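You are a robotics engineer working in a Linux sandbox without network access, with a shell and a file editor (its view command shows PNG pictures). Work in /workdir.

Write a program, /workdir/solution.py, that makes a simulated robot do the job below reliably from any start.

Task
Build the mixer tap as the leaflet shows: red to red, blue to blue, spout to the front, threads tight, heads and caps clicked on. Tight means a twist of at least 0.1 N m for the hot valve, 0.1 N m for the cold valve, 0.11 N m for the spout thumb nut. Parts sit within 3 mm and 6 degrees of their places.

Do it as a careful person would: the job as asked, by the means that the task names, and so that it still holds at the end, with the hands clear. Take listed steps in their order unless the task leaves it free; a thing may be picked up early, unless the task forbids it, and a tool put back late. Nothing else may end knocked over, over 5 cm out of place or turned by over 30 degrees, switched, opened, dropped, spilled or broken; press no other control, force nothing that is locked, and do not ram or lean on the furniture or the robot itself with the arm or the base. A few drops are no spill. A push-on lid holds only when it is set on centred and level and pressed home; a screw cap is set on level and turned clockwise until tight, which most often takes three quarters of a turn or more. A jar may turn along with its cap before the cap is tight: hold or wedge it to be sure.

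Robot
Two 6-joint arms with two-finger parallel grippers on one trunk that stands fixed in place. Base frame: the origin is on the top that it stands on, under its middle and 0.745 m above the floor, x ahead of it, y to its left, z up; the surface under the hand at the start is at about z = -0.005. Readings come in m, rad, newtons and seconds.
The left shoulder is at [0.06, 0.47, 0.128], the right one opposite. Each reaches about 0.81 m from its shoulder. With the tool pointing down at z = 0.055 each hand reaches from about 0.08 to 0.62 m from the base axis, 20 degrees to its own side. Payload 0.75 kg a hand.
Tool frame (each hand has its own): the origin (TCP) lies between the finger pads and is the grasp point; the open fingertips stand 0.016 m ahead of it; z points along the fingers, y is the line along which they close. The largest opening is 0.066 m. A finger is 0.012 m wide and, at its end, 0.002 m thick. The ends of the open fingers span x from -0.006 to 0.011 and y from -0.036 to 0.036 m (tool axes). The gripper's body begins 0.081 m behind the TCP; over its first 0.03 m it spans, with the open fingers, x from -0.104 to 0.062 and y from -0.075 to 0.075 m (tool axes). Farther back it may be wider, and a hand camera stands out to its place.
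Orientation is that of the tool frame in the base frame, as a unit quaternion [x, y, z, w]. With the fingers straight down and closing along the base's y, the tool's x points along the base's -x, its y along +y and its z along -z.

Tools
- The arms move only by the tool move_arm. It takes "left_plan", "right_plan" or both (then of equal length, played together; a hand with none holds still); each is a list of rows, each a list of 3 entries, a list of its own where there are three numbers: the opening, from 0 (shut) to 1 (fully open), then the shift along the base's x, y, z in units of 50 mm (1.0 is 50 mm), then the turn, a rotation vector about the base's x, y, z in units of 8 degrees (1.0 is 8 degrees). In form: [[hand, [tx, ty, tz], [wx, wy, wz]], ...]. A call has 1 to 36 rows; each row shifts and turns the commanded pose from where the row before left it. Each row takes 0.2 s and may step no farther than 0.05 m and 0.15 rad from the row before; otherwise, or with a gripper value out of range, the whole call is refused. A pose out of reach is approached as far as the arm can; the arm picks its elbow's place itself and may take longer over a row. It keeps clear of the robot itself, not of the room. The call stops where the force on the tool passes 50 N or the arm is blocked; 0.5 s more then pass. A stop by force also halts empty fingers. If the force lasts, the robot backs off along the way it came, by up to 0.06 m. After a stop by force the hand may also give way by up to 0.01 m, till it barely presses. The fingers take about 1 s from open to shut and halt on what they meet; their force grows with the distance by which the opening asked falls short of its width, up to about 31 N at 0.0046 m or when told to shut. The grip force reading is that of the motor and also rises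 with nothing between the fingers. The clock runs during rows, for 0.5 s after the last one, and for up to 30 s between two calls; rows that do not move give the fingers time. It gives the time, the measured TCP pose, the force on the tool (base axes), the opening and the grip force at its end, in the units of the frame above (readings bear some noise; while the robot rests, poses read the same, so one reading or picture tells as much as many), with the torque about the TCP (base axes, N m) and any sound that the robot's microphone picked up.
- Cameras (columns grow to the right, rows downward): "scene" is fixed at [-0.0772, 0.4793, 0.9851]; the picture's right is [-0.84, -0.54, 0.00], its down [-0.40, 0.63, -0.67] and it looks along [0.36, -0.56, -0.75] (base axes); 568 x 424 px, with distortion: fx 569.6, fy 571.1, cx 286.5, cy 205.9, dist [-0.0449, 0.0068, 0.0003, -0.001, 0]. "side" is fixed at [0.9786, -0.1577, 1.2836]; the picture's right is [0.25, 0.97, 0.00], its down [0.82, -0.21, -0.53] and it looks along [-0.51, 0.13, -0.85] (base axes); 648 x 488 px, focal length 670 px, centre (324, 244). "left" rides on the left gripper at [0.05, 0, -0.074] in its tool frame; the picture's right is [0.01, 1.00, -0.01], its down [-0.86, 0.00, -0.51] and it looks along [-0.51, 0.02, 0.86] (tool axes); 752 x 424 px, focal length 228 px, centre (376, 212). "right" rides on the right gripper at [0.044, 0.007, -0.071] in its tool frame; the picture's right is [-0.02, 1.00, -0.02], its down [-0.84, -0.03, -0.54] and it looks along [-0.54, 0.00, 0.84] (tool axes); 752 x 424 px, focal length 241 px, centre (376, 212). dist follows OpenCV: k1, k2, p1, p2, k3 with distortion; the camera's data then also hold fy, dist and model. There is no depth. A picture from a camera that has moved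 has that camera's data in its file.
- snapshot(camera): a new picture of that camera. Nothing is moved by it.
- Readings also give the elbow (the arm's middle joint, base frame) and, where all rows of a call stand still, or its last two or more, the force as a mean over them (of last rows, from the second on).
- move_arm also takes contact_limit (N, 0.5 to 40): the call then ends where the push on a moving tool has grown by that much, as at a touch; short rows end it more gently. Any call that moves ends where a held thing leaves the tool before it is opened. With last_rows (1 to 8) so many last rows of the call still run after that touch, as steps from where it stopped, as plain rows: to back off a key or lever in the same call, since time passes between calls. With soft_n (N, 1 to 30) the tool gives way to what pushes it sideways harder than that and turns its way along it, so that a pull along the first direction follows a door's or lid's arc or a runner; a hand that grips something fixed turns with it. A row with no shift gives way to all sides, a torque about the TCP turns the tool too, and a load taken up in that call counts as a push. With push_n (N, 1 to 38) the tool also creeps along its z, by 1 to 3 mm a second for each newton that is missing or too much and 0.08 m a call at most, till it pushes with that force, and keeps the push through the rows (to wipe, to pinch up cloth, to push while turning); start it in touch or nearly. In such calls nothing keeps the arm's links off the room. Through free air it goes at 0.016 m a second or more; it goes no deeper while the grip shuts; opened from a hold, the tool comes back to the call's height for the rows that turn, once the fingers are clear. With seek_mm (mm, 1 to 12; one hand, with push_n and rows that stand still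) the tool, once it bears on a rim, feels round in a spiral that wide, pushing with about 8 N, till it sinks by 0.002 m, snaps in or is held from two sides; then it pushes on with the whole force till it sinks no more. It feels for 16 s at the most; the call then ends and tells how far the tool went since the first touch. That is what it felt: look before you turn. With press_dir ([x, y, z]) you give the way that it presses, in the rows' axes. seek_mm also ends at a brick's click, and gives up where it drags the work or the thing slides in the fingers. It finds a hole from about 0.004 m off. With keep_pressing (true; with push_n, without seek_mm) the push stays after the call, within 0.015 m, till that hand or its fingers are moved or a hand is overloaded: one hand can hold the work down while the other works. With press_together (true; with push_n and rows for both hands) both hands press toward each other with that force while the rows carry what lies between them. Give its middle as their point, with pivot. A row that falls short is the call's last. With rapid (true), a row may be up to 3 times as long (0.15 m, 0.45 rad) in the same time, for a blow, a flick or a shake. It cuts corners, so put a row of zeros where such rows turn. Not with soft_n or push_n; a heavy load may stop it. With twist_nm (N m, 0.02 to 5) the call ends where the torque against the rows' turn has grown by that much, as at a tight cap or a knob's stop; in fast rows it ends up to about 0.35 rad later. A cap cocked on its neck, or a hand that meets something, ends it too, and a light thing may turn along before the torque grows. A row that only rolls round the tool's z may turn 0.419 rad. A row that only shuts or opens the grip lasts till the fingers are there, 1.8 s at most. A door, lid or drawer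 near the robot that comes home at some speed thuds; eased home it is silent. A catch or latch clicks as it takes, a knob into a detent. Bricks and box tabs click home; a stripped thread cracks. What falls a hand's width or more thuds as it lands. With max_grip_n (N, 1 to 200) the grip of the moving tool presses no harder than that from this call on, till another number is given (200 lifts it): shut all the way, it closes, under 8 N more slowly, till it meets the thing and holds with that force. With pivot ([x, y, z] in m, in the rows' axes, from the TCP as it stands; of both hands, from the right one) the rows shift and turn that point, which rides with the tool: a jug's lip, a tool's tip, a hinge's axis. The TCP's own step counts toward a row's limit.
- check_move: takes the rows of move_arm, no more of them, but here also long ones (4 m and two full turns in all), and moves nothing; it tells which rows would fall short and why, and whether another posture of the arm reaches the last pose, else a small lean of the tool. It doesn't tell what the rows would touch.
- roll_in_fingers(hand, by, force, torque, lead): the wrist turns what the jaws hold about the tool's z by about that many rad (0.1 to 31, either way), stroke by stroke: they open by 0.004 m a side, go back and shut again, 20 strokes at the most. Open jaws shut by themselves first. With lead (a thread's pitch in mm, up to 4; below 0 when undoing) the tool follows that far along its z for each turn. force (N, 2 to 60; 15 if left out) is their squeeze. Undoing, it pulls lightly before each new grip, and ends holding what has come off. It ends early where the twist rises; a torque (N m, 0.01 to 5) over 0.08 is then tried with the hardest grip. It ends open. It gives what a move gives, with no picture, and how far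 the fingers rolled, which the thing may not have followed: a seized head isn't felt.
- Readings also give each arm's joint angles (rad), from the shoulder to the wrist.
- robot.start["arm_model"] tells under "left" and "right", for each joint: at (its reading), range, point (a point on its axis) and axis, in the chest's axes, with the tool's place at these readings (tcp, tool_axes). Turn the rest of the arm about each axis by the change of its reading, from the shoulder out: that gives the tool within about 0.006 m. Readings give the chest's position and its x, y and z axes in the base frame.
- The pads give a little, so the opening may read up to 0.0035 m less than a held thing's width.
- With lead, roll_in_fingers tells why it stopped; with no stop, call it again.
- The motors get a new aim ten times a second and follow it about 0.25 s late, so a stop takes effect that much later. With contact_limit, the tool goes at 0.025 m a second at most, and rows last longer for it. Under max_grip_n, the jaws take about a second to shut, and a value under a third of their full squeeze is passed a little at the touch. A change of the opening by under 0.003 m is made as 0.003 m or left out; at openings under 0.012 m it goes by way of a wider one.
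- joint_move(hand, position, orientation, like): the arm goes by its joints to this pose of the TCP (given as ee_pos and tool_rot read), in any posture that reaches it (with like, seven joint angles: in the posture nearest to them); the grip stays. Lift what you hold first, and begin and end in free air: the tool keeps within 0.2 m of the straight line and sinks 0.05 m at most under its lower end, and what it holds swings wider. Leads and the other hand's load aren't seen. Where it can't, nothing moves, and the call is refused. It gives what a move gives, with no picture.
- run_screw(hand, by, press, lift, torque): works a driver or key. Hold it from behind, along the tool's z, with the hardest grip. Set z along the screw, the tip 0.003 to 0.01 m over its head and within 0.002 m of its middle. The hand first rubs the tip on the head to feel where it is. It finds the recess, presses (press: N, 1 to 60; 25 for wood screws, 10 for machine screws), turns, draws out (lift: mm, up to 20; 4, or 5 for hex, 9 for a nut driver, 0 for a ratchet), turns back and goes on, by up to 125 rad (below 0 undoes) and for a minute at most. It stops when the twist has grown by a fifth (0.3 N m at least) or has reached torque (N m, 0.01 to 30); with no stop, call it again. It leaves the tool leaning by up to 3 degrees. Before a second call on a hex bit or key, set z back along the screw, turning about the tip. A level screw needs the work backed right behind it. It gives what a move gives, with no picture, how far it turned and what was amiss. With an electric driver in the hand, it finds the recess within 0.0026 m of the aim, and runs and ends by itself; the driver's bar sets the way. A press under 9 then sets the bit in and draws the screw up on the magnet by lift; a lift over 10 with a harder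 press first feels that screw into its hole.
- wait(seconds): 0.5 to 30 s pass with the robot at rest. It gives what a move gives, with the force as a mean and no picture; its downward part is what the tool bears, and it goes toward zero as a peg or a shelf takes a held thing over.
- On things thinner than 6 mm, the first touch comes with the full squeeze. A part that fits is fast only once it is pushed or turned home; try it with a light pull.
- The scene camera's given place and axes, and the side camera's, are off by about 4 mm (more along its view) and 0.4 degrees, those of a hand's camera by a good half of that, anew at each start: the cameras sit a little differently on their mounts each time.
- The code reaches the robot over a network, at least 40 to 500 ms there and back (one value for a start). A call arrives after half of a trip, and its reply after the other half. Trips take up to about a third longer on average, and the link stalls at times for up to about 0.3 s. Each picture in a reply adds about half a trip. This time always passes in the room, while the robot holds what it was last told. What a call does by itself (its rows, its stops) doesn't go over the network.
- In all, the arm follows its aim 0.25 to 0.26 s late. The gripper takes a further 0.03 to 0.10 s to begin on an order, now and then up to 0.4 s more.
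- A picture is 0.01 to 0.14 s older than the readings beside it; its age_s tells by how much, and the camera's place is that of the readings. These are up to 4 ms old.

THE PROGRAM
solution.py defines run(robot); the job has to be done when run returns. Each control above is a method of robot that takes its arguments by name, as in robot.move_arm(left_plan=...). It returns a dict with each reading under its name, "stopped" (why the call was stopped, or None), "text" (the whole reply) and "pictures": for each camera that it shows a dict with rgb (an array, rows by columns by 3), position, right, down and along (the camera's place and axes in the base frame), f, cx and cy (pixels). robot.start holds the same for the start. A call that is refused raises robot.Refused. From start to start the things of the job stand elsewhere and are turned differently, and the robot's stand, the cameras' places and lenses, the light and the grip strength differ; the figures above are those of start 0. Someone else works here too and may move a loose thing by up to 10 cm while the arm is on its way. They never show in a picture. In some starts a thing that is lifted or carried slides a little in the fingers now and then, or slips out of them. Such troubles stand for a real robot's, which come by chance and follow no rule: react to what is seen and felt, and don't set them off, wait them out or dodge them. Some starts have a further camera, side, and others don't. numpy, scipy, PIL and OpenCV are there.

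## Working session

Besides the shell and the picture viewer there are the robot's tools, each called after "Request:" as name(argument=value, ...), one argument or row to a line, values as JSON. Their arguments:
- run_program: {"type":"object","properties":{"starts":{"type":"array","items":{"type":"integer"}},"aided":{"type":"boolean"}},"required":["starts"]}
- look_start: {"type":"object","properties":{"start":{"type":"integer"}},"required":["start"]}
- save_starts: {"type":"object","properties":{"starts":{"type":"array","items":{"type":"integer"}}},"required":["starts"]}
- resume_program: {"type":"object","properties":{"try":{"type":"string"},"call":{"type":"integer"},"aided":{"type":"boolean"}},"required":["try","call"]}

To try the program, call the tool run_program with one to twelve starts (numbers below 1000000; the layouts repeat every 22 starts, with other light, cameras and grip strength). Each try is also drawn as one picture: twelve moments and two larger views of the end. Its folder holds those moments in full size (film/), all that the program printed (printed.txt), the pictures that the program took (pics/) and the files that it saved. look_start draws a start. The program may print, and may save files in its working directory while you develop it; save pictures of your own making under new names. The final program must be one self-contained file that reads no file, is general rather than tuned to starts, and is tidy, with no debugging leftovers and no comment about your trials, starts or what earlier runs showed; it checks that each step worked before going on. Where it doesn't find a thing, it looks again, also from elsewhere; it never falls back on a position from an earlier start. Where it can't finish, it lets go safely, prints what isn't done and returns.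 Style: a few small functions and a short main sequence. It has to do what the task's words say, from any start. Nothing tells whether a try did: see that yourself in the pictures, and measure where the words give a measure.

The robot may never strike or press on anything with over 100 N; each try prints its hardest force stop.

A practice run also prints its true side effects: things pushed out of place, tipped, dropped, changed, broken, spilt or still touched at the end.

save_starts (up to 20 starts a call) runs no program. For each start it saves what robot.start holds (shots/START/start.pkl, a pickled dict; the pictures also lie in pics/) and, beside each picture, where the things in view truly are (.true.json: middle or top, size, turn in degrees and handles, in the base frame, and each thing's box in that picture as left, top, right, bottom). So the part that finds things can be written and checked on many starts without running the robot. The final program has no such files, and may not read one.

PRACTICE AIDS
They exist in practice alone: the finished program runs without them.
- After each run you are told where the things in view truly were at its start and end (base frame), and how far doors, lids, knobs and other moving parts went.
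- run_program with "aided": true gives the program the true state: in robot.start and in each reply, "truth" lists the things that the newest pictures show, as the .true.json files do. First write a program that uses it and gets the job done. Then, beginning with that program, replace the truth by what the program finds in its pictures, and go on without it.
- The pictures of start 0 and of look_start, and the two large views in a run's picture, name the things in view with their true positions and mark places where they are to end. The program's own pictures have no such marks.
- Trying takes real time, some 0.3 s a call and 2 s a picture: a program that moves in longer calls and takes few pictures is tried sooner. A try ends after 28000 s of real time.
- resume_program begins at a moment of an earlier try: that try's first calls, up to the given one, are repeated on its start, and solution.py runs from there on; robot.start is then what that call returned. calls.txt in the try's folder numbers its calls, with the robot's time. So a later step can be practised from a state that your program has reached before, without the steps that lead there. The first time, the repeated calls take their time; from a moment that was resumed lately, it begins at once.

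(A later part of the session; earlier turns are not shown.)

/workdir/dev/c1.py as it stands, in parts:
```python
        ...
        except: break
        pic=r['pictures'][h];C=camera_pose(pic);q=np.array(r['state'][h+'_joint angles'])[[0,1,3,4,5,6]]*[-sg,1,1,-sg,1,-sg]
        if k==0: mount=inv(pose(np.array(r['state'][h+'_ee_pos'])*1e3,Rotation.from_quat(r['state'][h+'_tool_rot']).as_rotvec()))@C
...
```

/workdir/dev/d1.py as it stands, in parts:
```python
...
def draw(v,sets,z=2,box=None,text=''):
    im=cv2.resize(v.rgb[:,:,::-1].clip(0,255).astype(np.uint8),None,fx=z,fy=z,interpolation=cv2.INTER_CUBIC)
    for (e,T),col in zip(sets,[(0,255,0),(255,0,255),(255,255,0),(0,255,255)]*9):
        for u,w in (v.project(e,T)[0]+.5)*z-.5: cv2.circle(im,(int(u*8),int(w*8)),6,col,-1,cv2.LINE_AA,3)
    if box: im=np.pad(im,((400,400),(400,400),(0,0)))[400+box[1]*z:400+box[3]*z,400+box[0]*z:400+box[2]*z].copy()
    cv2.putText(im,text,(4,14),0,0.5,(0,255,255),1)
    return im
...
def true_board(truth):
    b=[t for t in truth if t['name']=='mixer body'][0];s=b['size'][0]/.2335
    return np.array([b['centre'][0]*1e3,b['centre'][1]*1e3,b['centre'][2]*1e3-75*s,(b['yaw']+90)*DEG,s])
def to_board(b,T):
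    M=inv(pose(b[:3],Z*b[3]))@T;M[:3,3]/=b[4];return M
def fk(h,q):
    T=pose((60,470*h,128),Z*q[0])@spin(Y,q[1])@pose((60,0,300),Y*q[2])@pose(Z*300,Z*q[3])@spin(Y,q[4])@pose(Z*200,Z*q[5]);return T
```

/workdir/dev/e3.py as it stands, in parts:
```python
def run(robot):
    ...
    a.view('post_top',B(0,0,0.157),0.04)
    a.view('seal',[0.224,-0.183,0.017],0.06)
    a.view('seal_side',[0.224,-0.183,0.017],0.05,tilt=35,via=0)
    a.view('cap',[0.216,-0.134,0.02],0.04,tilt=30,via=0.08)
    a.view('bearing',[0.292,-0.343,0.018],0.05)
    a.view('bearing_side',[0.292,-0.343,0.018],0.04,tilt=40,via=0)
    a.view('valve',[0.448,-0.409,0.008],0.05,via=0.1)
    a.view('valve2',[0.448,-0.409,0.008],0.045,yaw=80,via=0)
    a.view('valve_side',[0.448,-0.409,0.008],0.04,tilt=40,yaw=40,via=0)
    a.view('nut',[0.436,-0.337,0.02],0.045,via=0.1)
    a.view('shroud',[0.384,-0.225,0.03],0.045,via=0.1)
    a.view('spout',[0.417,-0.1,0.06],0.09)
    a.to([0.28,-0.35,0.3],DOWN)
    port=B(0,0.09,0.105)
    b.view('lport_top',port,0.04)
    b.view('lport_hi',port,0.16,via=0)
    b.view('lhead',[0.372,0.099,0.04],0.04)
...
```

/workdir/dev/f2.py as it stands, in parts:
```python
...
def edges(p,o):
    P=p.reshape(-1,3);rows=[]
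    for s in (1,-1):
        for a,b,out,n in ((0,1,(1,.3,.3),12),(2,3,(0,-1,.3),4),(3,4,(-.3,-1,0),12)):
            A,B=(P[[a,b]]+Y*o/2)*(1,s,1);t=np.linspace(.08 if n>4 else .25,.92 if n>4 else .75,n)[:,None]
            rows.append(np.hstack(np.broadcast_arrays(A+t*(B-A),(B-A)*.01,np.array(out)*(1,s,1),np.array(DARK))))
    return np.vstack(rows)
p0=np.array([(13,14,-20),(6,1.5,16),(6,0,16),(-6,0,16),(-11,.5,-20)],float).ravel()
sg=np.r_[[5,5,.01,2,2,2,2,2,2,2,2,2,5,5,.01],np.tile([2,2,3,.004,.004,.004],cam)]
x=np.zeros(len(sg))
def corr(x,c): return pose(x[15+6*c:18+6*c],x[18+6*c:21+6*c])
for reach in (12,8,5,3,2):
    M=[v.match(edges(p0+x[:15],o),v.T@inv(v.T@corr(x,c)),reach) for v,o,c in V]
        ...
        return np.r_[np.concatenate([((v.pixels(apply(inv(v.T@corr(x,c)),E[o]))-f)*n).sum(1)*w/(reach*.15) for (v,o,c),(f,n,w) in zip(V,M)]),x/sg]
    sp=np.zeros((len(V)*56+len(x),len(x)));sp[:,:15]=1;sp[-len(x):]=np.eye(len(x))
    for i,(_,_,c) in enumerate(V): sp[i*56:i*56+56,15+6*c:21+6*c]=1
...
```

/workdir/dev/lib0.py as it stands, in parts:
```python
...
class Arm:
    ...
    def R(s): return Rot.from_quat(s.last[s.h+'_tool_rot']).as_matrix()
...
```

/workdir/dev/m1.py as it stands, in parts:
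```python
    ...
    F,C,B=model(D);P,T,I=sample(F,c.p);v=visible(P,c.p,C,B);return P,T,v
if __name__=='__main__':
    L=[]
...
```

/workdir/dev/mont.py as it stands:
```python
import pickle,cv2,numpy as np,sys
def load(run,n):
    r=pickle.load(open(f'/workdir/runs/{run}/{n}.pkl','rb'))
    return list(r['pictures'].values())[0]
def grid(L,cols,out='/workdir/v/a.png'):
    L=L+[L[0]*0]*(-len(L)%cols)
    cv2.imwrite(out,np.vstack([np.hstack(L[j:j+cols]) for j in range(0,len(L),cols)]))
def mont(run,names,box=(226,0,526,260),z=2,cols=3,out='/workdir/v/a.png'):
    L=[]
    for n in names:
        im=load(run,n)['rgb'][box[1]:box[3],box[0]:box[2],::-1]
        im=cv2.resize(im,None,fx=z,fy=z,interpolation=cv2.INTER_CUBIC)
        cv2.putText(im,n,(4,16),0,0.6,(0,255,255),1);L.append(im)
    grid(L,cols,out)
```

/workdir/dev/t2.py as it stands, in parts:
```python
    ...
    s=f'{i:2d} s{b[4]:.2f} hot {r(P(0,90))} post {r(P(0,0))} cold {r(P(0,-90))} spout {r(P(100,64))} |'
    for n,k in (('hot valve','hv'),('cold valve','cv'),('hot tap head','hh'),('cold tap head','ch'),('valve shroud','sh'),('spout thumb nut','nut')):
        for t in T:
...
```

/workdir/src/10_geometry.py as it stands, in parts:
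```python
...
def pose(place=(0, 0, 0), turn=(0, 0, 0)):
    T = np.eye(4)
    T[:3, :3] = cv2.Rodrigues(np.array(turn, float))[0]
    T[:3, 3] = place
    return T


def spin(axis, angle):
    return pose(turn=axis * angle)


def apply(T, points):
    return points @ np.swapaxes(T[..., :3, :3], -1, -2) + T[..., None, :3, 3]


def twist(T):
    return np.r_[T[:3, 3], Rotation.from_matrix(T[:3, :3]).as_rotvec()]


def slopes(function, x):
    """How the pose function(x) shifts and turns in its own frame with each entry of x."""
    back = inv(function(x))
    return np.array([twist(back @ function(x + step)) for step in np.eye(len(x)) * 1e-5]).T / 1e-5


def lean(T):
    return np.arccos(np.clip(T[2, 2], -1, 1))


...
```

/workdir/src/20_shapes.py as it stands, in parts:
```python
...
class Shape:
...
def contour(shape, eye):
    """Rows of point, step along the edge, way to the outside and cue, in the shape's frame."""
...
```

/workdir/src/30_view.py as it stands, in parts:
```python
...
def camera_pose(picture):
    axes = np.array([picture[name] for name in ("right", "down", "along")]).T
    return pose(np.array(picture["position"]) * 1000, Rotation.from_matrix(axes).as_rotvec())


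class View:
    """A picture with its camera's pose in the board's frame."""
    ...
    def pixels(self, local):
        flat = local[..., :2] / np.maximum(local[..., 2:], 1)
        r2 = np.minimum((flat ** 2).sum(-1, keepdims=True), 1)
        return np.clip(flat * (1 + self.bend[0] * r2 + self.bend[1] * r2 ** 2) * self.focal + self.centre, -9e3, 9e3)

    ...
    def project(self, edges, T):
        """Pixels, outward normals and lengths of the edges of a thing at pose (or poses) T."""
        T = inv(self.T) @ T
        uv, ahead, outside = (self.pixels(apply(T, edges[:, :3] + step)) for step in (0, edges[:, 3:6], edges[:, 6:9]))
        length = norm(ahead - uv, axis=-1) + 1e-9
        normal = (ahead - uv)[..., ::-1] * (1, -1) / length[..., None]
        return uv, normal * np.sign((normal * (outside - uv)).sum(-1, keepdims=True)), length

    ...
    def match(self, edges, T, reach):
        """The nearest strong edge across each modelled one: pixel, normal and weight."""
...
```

View /workdir/v/a.png

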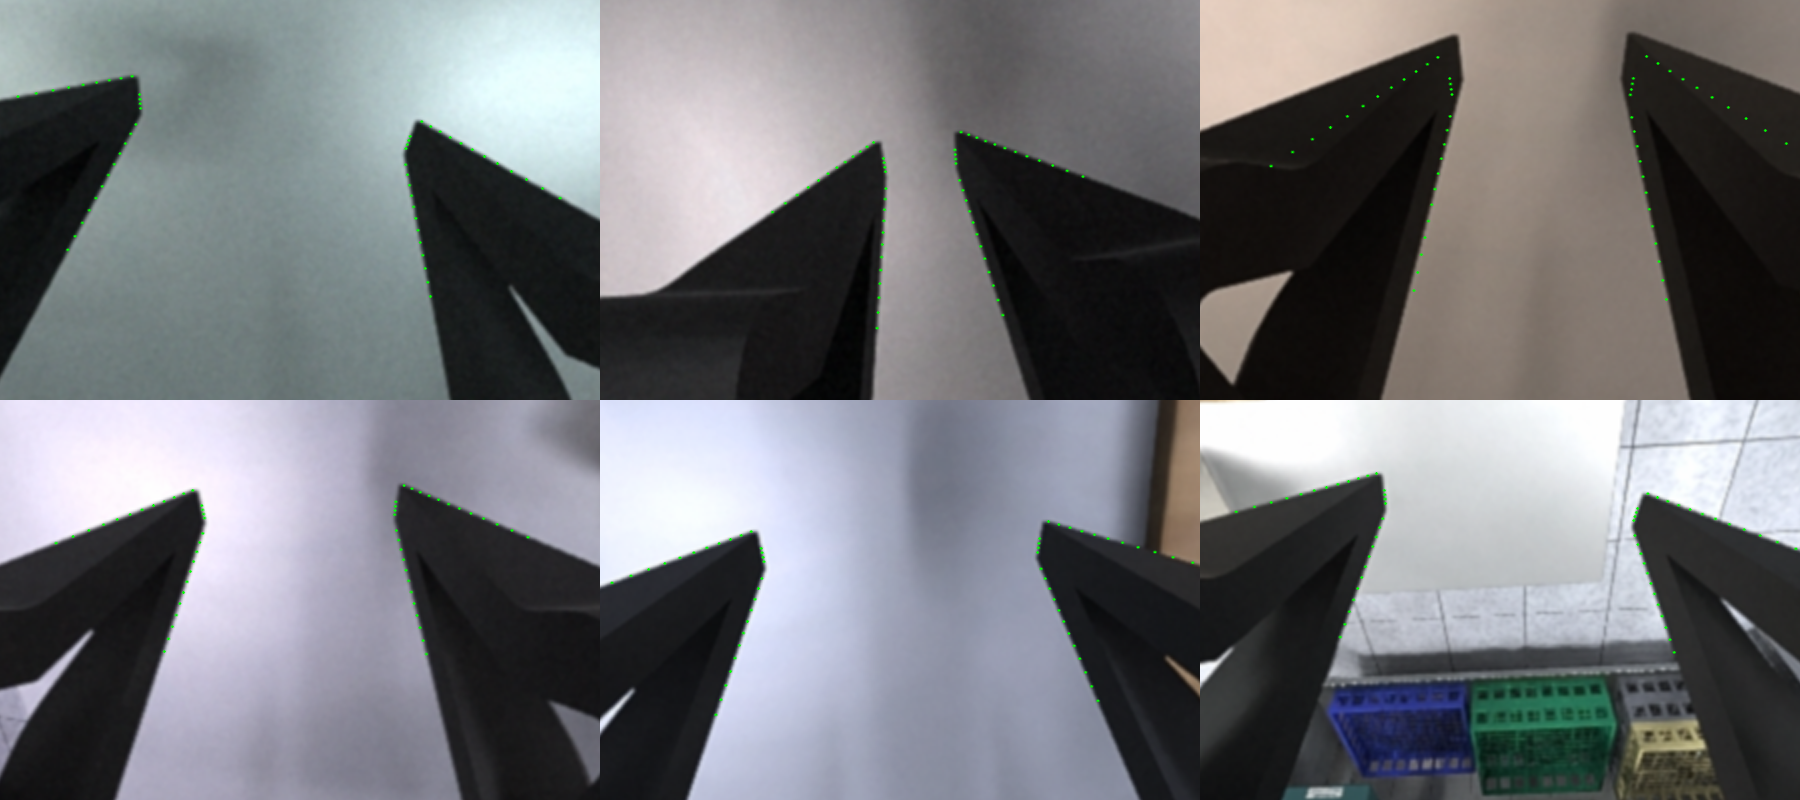

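```bash
cd /workdir/dev && sed -i 's/^p0=.*/p0=np.array([(15,17.7,-20),(5,1.2,16.3),(5,0.2,16.3),(-2.4,0.2,16.3),(-15.9,4,-20)],float).ravel()/; s/\[5,5,.01,2,2,2,2,2,2,2,2,2,5,5,.01\]/[5,5,.01,1,1,.01,.01,1,1,1,1,1,5,5,.01]/; s/for reach in (12,8,5,3,2)/for reach in (14,10,8,5,3,2,2)/; s/,x\/sg\]/,np.tile(x\/sg\/3,9)]/; s/len(V)\*56+len(x)/len(V)*56+9*len(x)/; s/sp\[-len(x):\]=np.eye(len(x))/sp[-9*len(x):]=np.tile(np.eye(len(x)),(9,1))/' f2.py && python f2.py && python - <<'EOF'
from d1 import *
# triangulate coarse points of the finger from openings 66 and 33
r=pickle.load(open('../runs/012_start1/left0.pkl','rb'));st=r['state'];h='left';pic=r['pictures'][h]
T=inv(pose(np.array(st[h+'_ee_pos'])*1e3,Rotation.from_quat(st[h+'_tool_rot']).as_rotvec()))@camera_pose(pic);v=View(pic,T);print(T[:3,3],v.focal)
ray=lambda u:T[:3,:3]@np.r_[(np.array(u)-v.centre)/v.focal,1]
for n,a,b,s in (('arch top near',(190,249),(1028-752,247),1),('arch foot near',(126,345),(996-752,345),1),('inner base',(255,415),(1072-752,412),1),('arch top far',(95,247),(925-752,244),1),('sq',(92,351),(957-752,350),1)):
    A=np.c_[ray(a),-ray(b)];t=np.linalg.lstsq(A,-Y*16.5*s,rcond=None)[0];print(n,T[:3,3]+ray(a)*t[0])
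r=pickle.load(open('../runs/012_start1/right3.pkl','rb'));st=r['state'];h='right';pic=r['pictures'][h]
T=inv(pose(np.array(st[h+'_ee_pos'])*1e3,Rotation.from_quat(st[h+'_tool_rot']).as_rotvec()))@camera_pose(pic);v=View(pic,T);print(T[:3,3],v.focal)
for n,a,b in (('far corner',(69,828-424),(668,836-424)),('arch foot far',(146,730-424),(572,750-424)),('arch top far',(205,653-424),(518,655-424)),('knee',(238,656-424),(482,653-424))):
    A=np.c_[ray(a),-ray(b)*(1,-1,1)];t=np.linalg.lstsq(A,-2*Y*T[1,3],rcond=None)[0];print(n,T[:3,3]+ray(a)*t[0]+Y*8.3)
EOF
```

```text
14 0.1861567318372771 [ 14.45  20.34 -20.     7.63   2.85  16.3    5.    -0.    17.01  -2.43   0.25  17.01 -16.19   4.07 -20.  ]
10 0.13850163245633992 [ 15.01  18.45 -20.     7.74   2.46  16.3    5.     0.12  16.94  -2.31   0.2   17.15 -15.96   4.01 -20.  ]
8 0.1229820861779567 [ 15.01  18.43 -20.     7.77   2.35  16.3    5.     0.19  17.03  -2.29   0.2   17.09 -15.91   4.   -20.  ]
5 0.10185523969876124 [ 15.04  18.37 -20.     7.75   2.42  16.3    5.     0.22  17.12  -2.3    0.22  17.14 -15.89   4.   -20.  ]
3 0.083392792273573 [ 15.07  18.3  -20.     7.75   2.41  16.3    5.     0.24  17.18  -2.3    0.22  17.14 -15.89   4.01 -20.  ]
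2 0.07001823418372087 [ 15.09  18.25 -20.     7.75   2.42  16.3    5.     0.26  17.21  -2.3    0.23  17.13 -15.89   4.01 -20.  ]
2 0.07046639544555035 [ 15.09  18.22 -20.     7.75   2.41  16.3    5.     0.26  17.18  -2.29   0.23  17.09 -15.88   4.01 -20.  ]
[-0.17  0.33 -0.25 -0.   -0.    0.  ] [1.05 1.21 2.83 2.38 4.25 5.33]
[[-1.6   1.32  0.02  0.    0.    0.  ]
 [ 0.52  1.41  3.42  0.   -0.    0.  ]
 [ 1.04  0.8  -0.   -0.    0.01  0.  ]
 [-0.51 -0.19 -1.8  -0.   -0.    0.  ]] [[-1.4   1.71 -4.14 -0.    0.   -0.  ]
 [ 0.18  0.86  0.25 -0.   -0.   -0.  ]]
[ 49.29  -6.96 -74.23] [228.5 228.5]
arch top near [ 21.92 -43.19 -40.72]
arch foot near [ 18.79 -42.45 -56.92]
inner base [-23.47 -40.6  -52.01]
arch top far [ 20.58 -66.4  -37.1 ]
sq [ 17.01 -48.82 -56.6 ]
[ 52.74   9.33 -72.06] [199.9 199.9]
far corner [  2.99 -44.44 -67.46]
arch foot far [ 16.37 -30.71 -54.72]
arch top far [ 20.9  -29.28 -37.2 ]
knee [ 18.3  -22.82 -35.49]
```

```bash
cd /workdir/dev && cat > ba.py <<'EOF'
from scipy.optimize import least_squares
def ba(obs,make,p0,sig,reaches=(8,6,4,3,2,2),fixed=None,loose=(.4,.4,.4,.003,.003,.003),prior=(5,5,5,.2,.2,.001)):
    """obs: list of groups (pose, [(view, others)]); one pose a group, small slack a view"""
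    p=np.array(p0,float);sig=np.broadcast_to(sig,p.shape);n=len(p);Ts=[T for T,_ in obs];T0=list(Ts)
    idx=[(g,v,o) for g,(_,vs) in enumerate(obs) for v,o in vs];D=np.zeros((len(idx),6));N=n+6*len(obs)+6*len(idx)
    for reach in reaches:
        H=np.zeros((N,N));b=np.zeros(N);H[:n,:n]=np.diag(1/sig**2);b[:n]=(p0-p)/sig**2;out=[];R=[]
        for g in range(len(obs)):
            s=slice(n+6*g,n+6*g+6);w=1/np.array(prior)**2;H[s,s]+=np.diag(w);b[s]-=w*twist(inv(T0[g])@Ts[g])
        for i,(g,v,o) in enumerate(idx):
            T=Ts[g]@pose(D[i,:3],D[i,3:]);e=v.edges([(make(p),T)],o,T,2);out.append((v,e,T))
            s=slice(n+6*len(obs)+6*i,n+6*len(obs)+6*i+6);w=1/np.array(loose)**2;H[s,s]+=np.diag(w);b[s]-=w*D[i]
            if len(e)<8: continue
            f,nr,st=v.match(e,T,reach);px=lambda P,T=T:v.pixels(apply(inv(v.T)@T,P));uv=px(e[:,:3]);gap=((f-uv)*nr).sum(1)
            eye=apply(inv(T),v.T[:3,3])[0];c0=contour(make(p),eye);k=np.abs(c0[None]-e[:,None]).sum(2).argmin(1);J=np.zeros((len(e),N))
            for j in range(n):
                for d in (1e-3,-1e-3):
                    c1=contour(make(p+np.eye(n)[j]*d),eye)
                    if len(c1)==len(c0): J[:,j]=((px(c1[k,:3])-uv)*nr).sum(1)/d;break
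            for j,d in enumerate(np.eye(6)*1e-4):
                J[:,n+6*g+j]=J[:,s.start+j]=((px(e[:,:3],T@pose(d[:3],d[3:]))-uv)*nr).sum(1)/1e-4
            W=J.T*st/(1+(gap*3/reach)**2)**2*2;H+=W@J;b+=W@gap;R.append(np.median(np.abs(gap)))
        x=np.linalg.solve(H,b);p+=x[:n];X6=x[n:].reshape(-1,6);Ts=[T@pose(d[:3],d[3:]) for T,d in zip(Ts,X6)];D+=X6[len(obs):]
    print('p',p,'\nsd',np.sqrt(np.diag(inv(H))[:n]),'res',np.array(R))
    return p,Ts,out
def crops(out,r=70,z=4,cols=3):
    L=[]
    for v,e,T in out:
        u,w=v.project(e,T)[0].mean(0).astype(int) if len(e) else (300,200);L.append(draw(v,[(e,T)],z,(u-r,w-r,u+r,w+r)))
    grid(L,cols)
EOF
cat > m3.py <<'EOF'
from d1 import *
exec(open('ba.py').read())
S=pickle.load(open('../runs/010_start0/start.pkl','rb'));b0=true_board(S['truth'])
CAL={'left':([-0.33,1.21,-0.13,.432*DEG,-.0011],[-0.32,2.47-2,-3.27-1.3,14.71,10.41,-21.01],[-1.34,1.44,-0.85],[2.09,-1.19,-0.6]),'right':([0.8,2.94,-0.45,1.006*DEG,-.0045],[22.37,-4.68+2.6,12.45-5,-11.35,-49.9,-16.18],[-0.19,0.77,2.92],[0.17,0.5,0.12])}
D=pickle.load(open('c1.pkl','rb'))
def view(n):
    r=pickle.load(open(f'../runs/005_start0/{n}.pkl','rb'));h=list(r['pictures'])[0];sg=1 if h=='left' else -1;pic=r['pictures'][h];C=camera_pose(pic);mount=D[0,sg][0][4]
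    q=np.array(r['state'][h+'_joint angles'])[[0,1,3,4,5,6]]*[-sg,1,1,-sg,1,-sg]
    for it in range(3): q=q+np.linalg.lstsq(slopes(lambda q:fk(sg,q)@mount,q),twist(inv(fk(sg,q)@mount)@C),rcond=None)[0]
    db,o,mt,mr=map(np.array,CAL[h]);v=View(pic,to_board(b0+db,fk(sg,q+o/1e3)@mount@pose(mt,mr/1e3)))
    v.clear[172:,:315]=0;v.clear[160:,455:]=0;return v
def tp(name): t=[t for t in S['truth'] if t['name']==name][0];return to_board(b0,pose(np.array(t['centre'])*1e3))[:3,3]
if __name__=='__main__':
  def make(p,colour=BLUE):
    rn,b0_,b1,rf,f0,f1,h1,rd,d1,rs=p
    return Shape([(rn-.3,1,f0,GOLD),(rn,b0_,b1,colour),(rf,f0,f1,GOLD),(13,f1,h1,None),(rd,h1,d1,colour),(rs,d1,58.5,GOLD),(rs-1,58,60,None)],
      [(rn,b0_,colour,-1),(rn,b1,colour,1),(rd,d1,colour,1),(rf,f0,ANY),(rf,f1,ANY),(rs-1,60,GOLD,1),(rn-1.5,0,GOLD,-1)])
  p0=[9.3,2.5,8,16,14,16.5,30,11.5,33,4]
  vs=[view(n) for n in ('valve','valve2','valve_side')];c=tp('cold valve');print(c)
  Ts=[pose(c,Z*a*DEG)@spin(Y,105*DEG)@pose(-Z*30) for a in range(0,360,3)]
  T=max(Ts,key=lambda T:sum(v.fit(v.edges([(make(p0),T)],(),T),T,T,np.diag([4,4,4,.003,.003,1e-6]),(6,4))[2] for v in vs[:2]))
  p,Ts,out=ba([(T,[(v,()) for v in vs])],make,np.array(p0,float),2.)
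  print(Ts[0],lean(Ts[0])/DEG);crops(out,80,4)
EOF
python m3.py
```

```text
[  94.71 -342.      0.75]
p [ 9.53  2.37  8.23 16.05 13.97 15.01 30.   11.55 33.    3.68] 
sd [0.08 0.14 0.12 0.09 0.1  0.1  2.   0.09 0.   0.05] res [0.47 0.45 0.54]
[[   0.26    0.43   -0.86  120.35]
 [   0.12   -0.9    -0.42 -330.42]
 [  -0.96    0.01   -0.29    8.53]
 [   0.      0.      0.      1.  ]] 106.61119338376434
```

View /workdir/v/a.png

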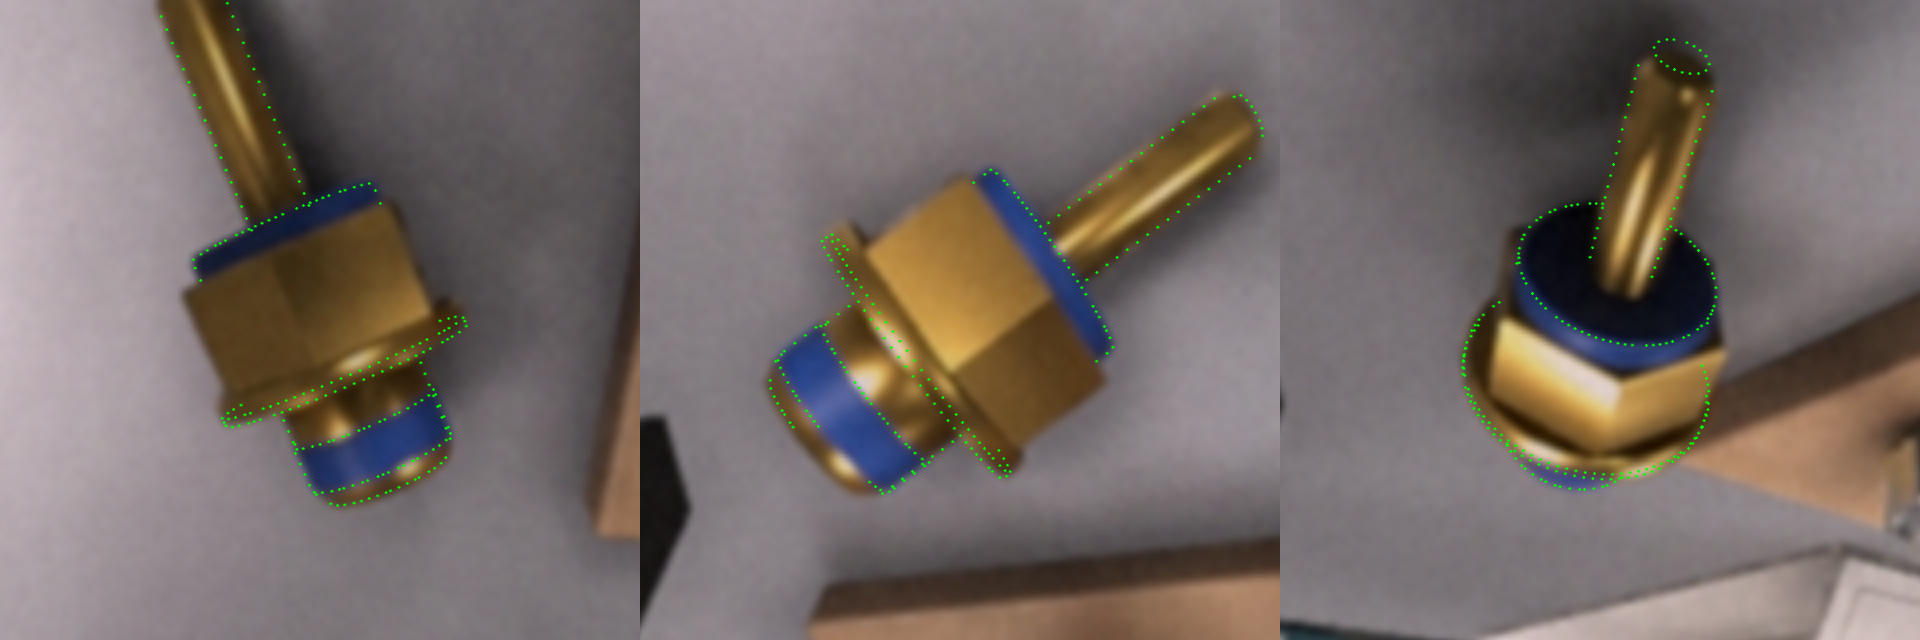

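```bash
cd /workdir && head -30 runs/010_start0/calls.txt | cut -c1-200; tail -3 runs/010_start0/calls.txt | cut -c1-200; git init -q . 2>&1 | head -1; which git
```

```text
1 1.1 s joint_move
2 2.8 s joint_move
3 3.3 s snapshot
4 5.6 s joint_move
5 6.8 s move_arm
6 7.2 s snapshot
7 8.6 s joint_move
8 9.9 s move_arm
9 10.3 s snapshot
10 11.7 s joint_move
11 13.0 s move_arm
12 13.3 s snapshot
13 14.7 s joint_move
14 16.0 s move_arm
15 16.4 s snapshot
16 18.2 s joint_move
17 19.4 s move_arm
18 19.8 s snapshot
19 21.1 s joint_move
20 22.4 s move_arm
21 22.8 s snapshot
22 25.2 s joint_move
23 26.5 s move_arm
24 26.8 s snapshot
25 28.1 s joint_move
26 29.4 s move_arm
27 29.8 s snapshot
28 32.1 s joint_move
29 33.3 s move_arm
30 33.7 s snapshot
177 203.6 s move_arm
178 204.0 s snapshot
179 206.8 s joint_move
bash: line 101: git: command not foundwhich: no git in (/usr/local/sbin:/usr/local/bin:/usr/sbin:/usr/bin:/sbin:/bin)
```

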